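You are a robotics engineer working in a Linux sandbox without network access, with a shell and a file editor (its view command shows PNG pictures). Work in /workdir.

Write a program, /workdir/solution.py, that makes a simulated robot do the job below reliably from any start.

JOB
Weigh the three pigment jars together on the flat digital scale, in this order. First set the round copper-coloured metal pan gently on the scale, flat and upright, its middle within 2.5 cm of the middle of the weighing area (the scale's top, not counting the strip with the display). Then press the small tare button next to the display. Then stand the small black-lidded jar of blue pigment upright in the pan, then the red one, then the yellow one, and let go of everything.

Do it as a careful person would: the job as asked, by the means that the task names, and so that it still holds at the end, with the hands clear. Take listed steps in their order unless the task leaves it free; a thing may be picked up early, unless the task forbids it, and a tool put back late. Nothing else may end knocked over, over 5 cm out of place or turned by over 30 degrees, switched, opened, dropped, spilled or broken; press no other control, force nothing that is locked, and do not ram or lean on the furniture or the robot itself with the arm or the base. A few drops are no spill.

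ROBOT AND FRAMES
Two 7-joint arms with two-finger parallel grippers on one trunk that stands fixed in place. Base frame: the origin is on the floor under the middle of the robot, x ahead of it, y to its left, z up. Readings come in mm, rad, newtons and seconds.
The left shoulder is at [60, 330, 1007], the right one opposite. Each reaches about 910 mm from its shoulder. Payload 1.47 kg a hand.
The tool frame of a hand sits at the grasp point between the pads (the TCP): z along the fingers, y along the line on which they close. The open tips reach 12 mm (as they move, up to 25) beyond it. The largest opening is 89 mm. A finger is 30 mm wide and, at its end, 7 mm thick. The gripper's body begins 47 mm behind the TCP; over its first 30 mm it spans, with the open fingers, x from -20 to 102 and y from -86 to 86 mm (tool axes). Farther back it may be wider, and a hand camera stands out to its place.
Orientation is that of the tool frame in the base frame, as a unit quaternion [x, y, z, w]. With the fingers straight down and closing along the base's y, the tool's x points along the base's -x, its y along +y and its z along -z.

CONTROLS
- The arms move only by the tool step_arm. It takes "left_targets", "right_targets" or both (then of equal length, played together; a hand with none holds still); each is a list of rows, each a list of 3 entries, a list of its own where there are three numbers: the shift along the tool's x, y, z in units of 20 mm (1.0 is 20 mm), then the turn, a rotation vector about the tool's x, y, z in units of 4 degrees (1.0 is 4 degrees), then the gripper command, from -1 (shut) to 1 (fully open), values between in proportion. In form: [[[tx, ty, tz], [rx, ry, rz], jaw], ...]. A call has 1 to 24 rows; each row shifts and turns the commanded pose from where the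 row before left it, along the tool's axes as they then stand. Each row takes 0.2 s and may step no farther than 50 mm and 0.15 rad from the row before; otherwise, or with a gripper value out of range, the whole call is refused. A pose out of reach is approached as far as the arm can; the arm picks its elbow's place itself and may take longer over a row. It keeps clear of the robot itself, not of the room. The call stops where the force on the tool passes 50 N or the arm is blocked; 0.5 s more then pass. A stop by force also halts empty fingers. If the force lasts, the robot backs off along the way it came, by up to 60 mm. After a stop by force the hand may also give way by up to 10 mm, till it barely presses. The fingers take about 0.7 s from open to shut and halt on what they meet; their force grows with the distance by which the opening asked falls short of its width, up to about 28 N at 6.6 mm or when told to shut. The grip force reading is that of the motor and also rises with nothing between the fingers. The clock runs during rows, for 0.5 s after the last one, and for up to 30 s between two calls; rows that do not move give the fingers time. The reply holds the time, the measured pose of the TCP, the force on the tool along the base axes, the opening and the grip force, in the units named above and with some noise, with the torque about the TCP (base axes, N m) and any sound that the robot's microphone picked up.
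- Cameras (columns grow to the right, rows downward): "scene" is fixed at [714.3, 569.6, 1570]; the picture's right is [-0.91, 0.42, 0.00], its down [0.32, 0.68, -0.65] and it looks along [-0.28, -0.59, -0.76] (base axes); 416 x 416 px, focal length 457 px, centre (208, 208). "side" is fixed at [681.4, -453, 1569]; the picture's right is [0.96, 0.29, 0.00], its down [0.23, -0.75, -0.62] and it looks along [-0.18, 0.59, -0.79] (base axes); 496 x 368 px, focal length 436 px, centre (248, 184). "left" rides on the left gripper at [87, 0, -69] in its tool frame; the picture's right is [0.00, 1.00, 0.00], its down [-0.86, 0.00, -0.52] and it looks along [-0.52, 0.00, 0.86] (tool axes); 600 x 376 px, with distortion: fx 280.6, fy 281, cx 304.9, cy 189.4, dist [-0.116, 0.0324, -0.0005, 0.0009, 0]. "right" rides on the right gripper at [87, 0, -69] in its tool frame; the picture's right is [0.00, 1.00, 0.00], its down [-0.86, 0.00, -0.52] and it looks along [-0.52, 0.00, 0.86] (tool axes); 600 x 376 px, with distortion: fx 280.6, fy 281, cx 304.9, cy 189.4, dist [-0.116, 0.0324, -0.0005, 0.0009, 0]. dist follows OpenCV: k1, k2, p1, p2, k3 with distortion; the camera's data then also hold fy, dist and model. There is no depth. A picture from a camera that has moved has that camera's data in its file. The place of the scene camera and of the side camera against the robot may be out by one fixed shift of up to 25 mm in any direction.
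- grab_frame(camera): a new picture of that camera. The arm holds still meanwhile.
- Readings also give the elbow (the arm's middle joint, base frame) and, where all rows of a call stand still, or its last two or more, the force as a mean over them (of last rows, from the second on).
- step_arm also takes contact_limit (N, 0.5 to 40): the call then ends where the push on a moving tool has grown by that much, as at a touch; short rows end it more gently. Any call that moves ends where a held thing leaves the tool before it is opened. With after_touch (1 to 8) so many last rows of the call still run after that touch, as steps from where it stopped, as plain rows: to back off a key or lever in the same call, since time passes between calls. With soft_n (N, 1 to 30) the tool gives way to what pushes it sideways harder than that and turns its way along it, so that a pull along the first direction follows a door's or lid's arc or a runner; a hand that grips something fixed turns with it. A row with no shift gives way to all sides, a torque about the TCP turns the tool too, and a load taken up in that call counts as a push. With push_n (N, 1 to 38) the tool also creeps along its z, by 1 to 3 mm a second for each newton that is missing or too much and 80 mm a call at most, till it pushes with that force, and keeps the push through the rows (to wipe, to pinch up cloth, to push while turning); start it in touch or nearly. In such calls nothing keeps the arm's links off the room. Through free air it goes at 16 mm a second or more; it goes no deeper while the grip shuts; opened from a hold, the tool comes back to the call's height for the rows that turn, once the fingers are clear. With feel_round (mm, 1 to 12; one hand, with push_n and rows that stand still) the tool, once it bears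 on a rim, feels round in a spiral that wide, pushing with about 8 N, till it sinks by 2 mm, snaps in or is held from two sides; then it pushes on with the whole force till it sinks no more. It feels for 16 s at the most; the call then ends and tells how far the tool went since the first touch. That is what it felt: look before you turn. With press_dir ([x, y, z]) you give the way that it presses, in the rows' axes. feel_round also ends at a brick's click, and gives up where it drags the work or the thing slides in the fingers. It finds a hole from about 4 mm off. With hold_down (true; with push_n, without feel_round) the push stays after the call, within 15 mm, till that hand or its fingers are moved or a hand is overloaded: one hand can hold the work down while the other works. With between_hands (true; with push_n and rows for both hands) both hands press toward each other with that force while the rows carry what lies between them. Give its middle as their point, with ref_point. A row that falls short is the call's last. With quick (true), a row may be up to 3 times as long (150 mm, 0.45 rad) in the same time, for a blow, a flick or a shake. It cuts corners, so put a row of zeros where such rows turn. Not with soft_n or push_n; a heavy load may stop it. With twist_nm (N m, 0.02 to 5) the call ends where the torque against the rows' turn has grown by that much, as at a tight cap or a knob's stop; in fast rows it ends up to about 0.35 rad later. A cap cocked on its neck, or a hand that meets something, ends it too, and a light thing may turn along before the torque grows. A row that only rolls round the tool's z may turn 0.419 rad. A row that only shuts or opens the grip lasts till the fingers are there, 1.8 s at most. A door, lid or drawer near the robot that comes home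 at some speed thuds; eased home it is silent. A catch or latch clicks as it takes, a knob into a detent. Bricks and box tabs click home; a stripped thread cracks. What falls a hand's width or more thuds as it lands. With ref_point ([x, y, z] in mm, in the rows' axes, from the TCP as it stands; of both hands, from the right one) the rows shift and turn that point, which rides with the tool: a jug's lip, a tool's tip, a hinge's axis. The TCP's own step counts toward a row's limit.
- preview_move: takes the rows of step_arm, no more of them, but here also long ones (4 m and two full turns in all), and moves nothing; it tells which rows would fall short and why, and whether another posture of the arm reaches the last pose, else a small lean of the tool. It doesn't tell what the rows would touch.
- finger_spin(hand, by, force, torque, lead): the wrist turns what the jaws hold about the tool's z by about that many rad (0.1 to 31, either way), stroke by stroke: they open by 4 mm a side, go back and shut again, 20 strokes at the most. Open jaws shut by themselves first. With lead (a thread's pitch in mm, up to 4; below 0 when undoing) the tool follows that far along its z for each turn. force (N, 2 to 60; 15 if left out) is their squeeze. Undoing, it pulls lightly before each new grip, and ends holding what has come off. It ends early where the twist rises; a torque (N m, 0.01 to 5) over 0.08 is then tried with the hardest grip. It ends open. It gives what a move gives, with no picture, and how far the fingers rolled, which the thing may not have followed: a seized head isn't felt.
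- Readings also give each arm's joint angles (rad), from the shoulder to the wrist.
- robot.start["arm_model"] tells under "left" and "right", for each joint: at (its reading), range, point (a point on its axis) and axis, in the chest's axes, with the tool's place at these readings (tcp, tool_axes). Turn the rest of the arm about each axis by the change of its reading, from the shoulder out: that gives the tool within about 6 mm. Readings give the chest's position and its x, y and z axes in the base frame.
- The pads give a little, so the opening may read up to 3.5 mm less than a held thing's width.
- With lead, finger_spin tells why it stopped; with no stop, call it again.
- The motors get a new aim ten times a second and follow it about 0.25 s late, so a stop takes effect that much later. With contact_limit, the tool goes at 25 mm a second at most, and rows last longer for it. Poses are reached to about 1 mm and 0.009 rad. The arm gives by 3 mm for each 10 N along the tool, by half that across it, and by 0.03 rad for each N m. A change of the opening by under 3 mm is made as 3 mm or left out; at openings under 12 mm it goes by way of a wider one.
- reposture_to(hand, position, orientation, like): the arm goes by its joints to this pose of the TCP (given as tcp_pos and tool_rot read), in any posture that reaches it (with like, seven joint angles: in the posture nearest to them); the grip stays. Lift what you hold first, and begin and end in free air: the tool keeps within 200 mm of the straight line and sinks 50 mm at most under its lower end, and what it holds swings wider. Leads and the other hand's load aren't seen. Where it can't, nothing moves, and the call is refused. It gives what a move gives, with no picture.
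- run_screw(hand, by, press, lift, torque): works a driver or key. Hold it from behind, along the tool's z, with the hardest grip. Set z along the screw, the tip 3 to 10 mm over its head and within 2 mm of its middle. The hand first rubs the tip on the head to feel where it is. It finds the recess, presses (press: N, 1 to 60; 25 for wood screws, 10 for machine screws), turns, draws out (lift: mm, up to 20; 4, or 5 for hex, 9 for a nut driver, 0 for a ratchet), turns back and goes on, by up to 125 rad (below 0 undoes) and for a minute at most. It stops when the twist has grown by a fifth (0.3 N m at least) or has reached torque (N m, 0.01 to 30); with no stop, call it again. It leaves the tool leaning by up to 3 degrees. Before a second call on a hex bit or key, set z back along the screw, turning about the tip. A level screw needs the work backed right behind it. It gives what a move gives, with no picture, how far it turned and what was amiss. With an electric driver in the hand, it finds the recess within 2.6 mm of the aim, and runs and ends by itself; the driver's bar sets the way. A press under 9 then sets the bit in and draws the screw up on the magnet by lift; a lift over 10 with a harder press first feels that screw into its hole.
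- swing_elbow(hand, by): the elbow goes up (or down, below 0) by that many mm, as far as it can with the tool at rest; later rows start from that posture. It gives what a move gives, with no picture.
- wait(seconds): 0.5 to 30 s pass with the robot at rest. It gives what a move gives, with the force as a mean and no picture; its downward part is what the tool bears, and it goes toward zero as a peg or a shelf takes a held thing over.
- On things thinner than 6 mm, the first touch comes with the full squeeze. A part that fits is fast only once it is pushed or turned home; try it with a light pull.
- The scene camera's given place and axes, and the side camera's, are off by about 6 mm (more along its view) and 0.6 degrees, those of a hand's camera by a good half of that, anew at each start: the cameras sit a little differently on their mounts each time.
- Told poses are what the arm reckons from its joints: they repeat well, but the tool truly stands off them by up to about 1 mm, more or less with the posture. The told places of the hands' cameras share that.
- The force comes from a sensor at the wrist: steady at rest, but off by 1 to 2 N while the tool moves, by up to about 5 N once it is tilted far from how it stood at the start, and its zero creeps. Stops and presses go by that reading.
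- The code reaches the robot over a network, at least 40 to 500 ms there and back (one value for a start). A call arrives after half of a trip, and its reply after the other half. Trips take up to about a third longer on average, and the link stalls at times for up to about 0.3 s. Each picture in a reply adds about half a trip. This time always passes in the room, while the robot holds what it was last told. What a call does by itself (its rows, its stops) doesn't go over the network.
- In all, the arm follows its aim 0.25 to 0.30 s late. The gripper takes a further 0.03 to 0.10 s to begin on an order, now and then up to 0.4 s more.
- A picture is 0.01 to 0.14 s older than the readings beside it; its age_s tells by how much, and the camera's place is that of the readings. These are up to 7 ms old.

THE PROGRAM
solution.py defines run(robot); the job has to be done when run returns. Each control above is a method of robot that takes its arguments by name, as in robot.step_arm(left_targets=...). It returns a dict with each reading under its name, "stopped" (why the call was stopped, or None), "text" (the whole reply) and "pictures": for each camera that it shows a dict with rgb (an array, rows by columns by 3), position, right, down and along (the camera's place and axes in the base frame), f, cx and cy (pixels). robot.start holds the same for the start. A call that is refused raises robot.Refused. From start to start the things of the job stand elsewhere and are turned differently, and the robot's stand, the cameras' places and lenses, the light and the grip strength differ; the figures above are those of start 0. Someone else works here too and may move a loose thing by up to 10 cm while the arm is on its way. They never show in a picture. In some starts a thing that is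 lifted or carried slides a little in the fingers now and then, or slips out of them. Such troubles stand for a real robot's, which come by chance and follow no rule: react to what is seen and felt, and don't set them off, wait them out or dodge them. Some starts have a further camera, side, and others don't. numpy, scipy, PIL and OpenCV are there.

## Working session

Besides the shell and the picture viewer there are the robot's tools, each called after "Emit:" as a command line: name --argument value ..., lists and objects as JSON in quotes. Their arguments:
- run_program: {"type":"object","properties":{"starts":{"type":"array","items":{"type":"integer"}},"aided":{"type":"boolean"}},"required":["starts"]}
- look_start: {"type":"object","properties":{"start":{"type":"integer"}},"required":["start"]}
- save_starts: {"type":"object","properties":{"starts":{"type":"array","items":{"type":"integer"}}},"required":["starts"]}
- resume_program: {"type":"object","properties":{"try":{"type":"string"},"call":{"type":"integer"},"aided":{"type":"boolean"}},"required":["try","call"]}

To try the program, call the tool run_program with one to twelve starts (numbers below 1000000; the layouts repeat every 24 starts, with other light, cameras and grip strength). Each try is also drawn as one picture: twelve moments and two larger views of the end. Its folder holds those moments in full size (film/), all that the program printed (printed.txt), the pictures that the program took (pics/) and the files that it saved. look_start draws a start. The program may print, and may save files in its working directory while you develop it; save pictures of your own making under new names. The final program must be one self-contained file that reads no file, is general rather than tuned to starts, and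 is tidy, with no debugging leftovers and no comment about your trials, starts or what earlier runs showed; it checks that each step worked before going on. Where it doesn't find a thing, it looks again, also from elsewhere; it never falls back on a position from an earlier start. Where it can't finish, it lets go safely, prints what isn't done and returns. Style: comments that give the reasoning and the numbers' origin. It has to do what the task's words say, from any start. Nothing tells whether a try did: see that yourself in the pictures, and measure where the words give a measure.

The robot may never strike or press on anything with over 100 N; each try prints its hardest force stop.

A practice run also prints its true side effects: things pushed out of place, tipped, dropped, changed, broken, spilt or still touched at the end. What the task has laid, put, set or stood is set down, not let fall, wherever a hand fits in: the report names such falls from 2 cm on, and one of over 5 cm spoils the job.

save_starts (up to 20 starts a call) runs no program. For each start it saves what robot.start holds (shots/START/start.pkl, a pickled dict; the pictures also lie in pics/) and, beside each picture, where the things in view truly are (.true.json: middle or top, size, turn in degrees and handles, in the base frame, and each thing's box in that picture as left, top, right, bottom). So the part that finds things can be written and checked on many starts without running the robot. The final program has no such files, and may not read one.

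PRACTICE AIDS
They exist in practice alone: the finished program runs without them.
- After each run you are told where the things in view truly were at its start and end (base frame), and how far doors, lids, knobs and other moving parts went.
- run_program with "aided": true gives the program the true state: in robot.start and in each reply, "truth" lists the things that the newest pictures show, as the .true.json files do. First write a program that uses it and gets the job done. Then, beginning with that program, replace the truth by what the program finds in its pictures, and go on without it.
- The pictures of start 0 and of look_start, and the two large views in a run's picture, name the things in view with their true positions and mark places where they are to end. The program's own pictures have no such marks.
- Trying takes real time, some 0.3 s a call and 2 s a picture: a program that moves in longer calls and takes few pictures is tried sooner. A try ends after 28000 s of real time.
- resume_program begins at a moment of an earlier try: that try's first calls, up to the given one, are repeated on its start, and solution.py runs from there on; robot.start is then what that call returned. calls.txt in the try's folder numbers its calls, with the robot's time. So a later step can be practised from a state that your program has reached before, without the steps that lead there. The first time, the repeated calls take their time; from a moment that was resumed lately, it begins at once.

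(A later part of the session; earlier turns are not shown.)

View /workdir/dev/a.png

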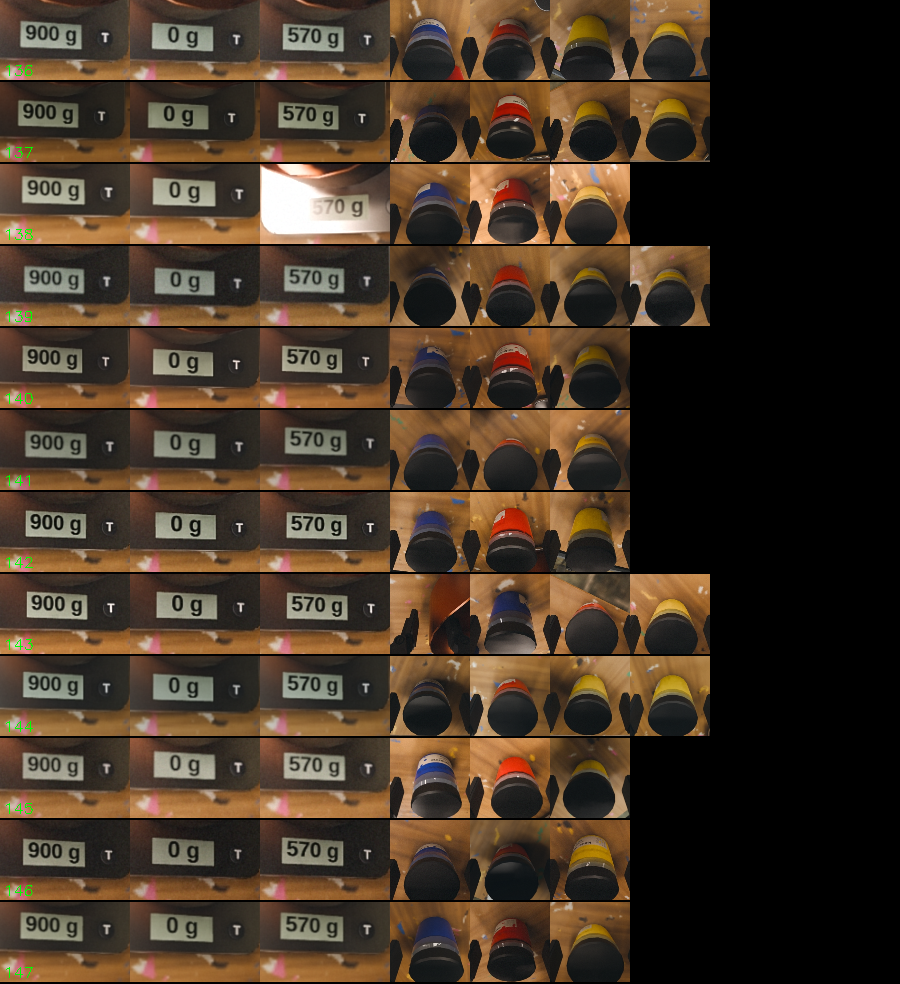

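```bash
cd /workdir; cmp solution.py runs/026_start147/solution.py && echo "same as tested"; wc -l solution.py; awk 'length>100' solution.py | wc -l; grep -nE "open\(|pickle|truth|_log|TODO|debug" solution.py; grep -niE "(#|\"\"\").*\b(trial|tries|start|starts|runs?|earlier)\b" solution.py | cut -c1-140; tail -8 solution.py
cd dev; python3 - <<'E'
import glob,json,cv2,numpy as np
d='/workdir/runs/021_start131/film/'
ims=[cv2.imread(f) for f in sorted(glob.glob(d+'*.png'))]
d2='/workdir/runs/021_start129/film/'
i2=[cv2.imread(f) for f in sorted(glob.glob(d2+'*.png'))]
r=lambda L:np.hstack([cv2.resize(i,(300,300)) for i in L])
cv2.imwrite('a.png',np.vstack([r([ims[k] for k in (1,2,3,4)]),r([i2[k] for k in (2,3,4,11)])]))
E
```

```text
same as tested
1659 solution.py
0
1450:        self.reopen(kind)
1460:    def reopen(self, kind):
1617:            self.reopen(inmost.kind)
31:SCALE_HALF = np.array([110.0, 85.0])    # its x runs from the display to the far end
203:    """What is learnt about a hand camera in this run."""
            print(f"While clearing the hands: {trouble}.")


def run(robot):
    job = Job(robot)
    job.work()
    undone = [step.name for step in job.undone()]
    print(f"Not done: {'; '.join(undone)}." if undone else "All done.")
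```

View /workdir/dev/a.png

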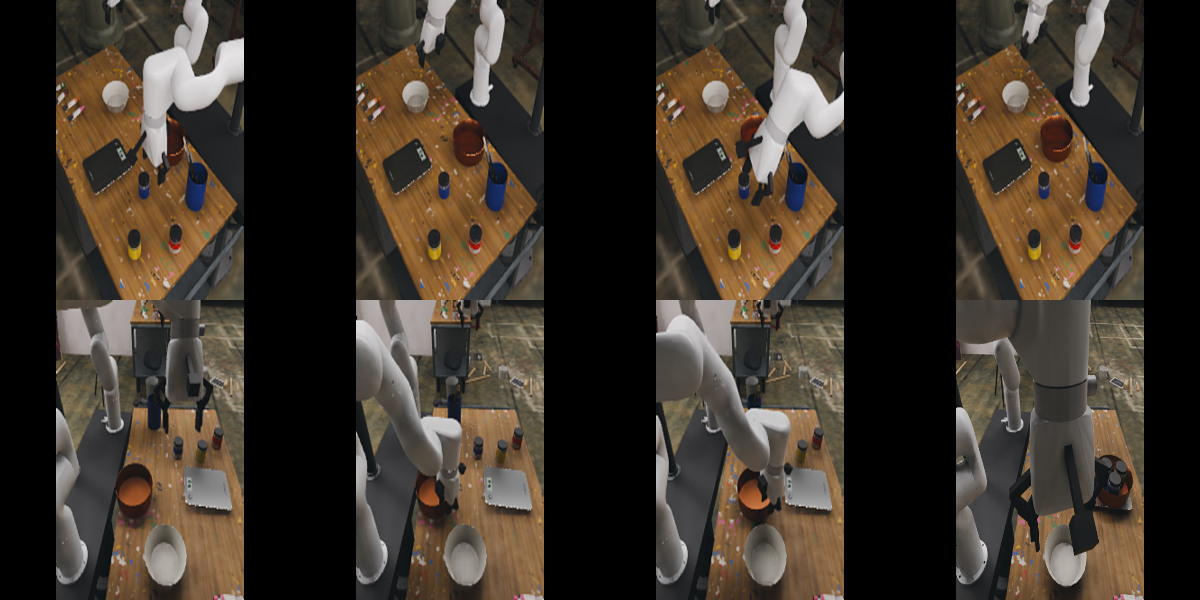

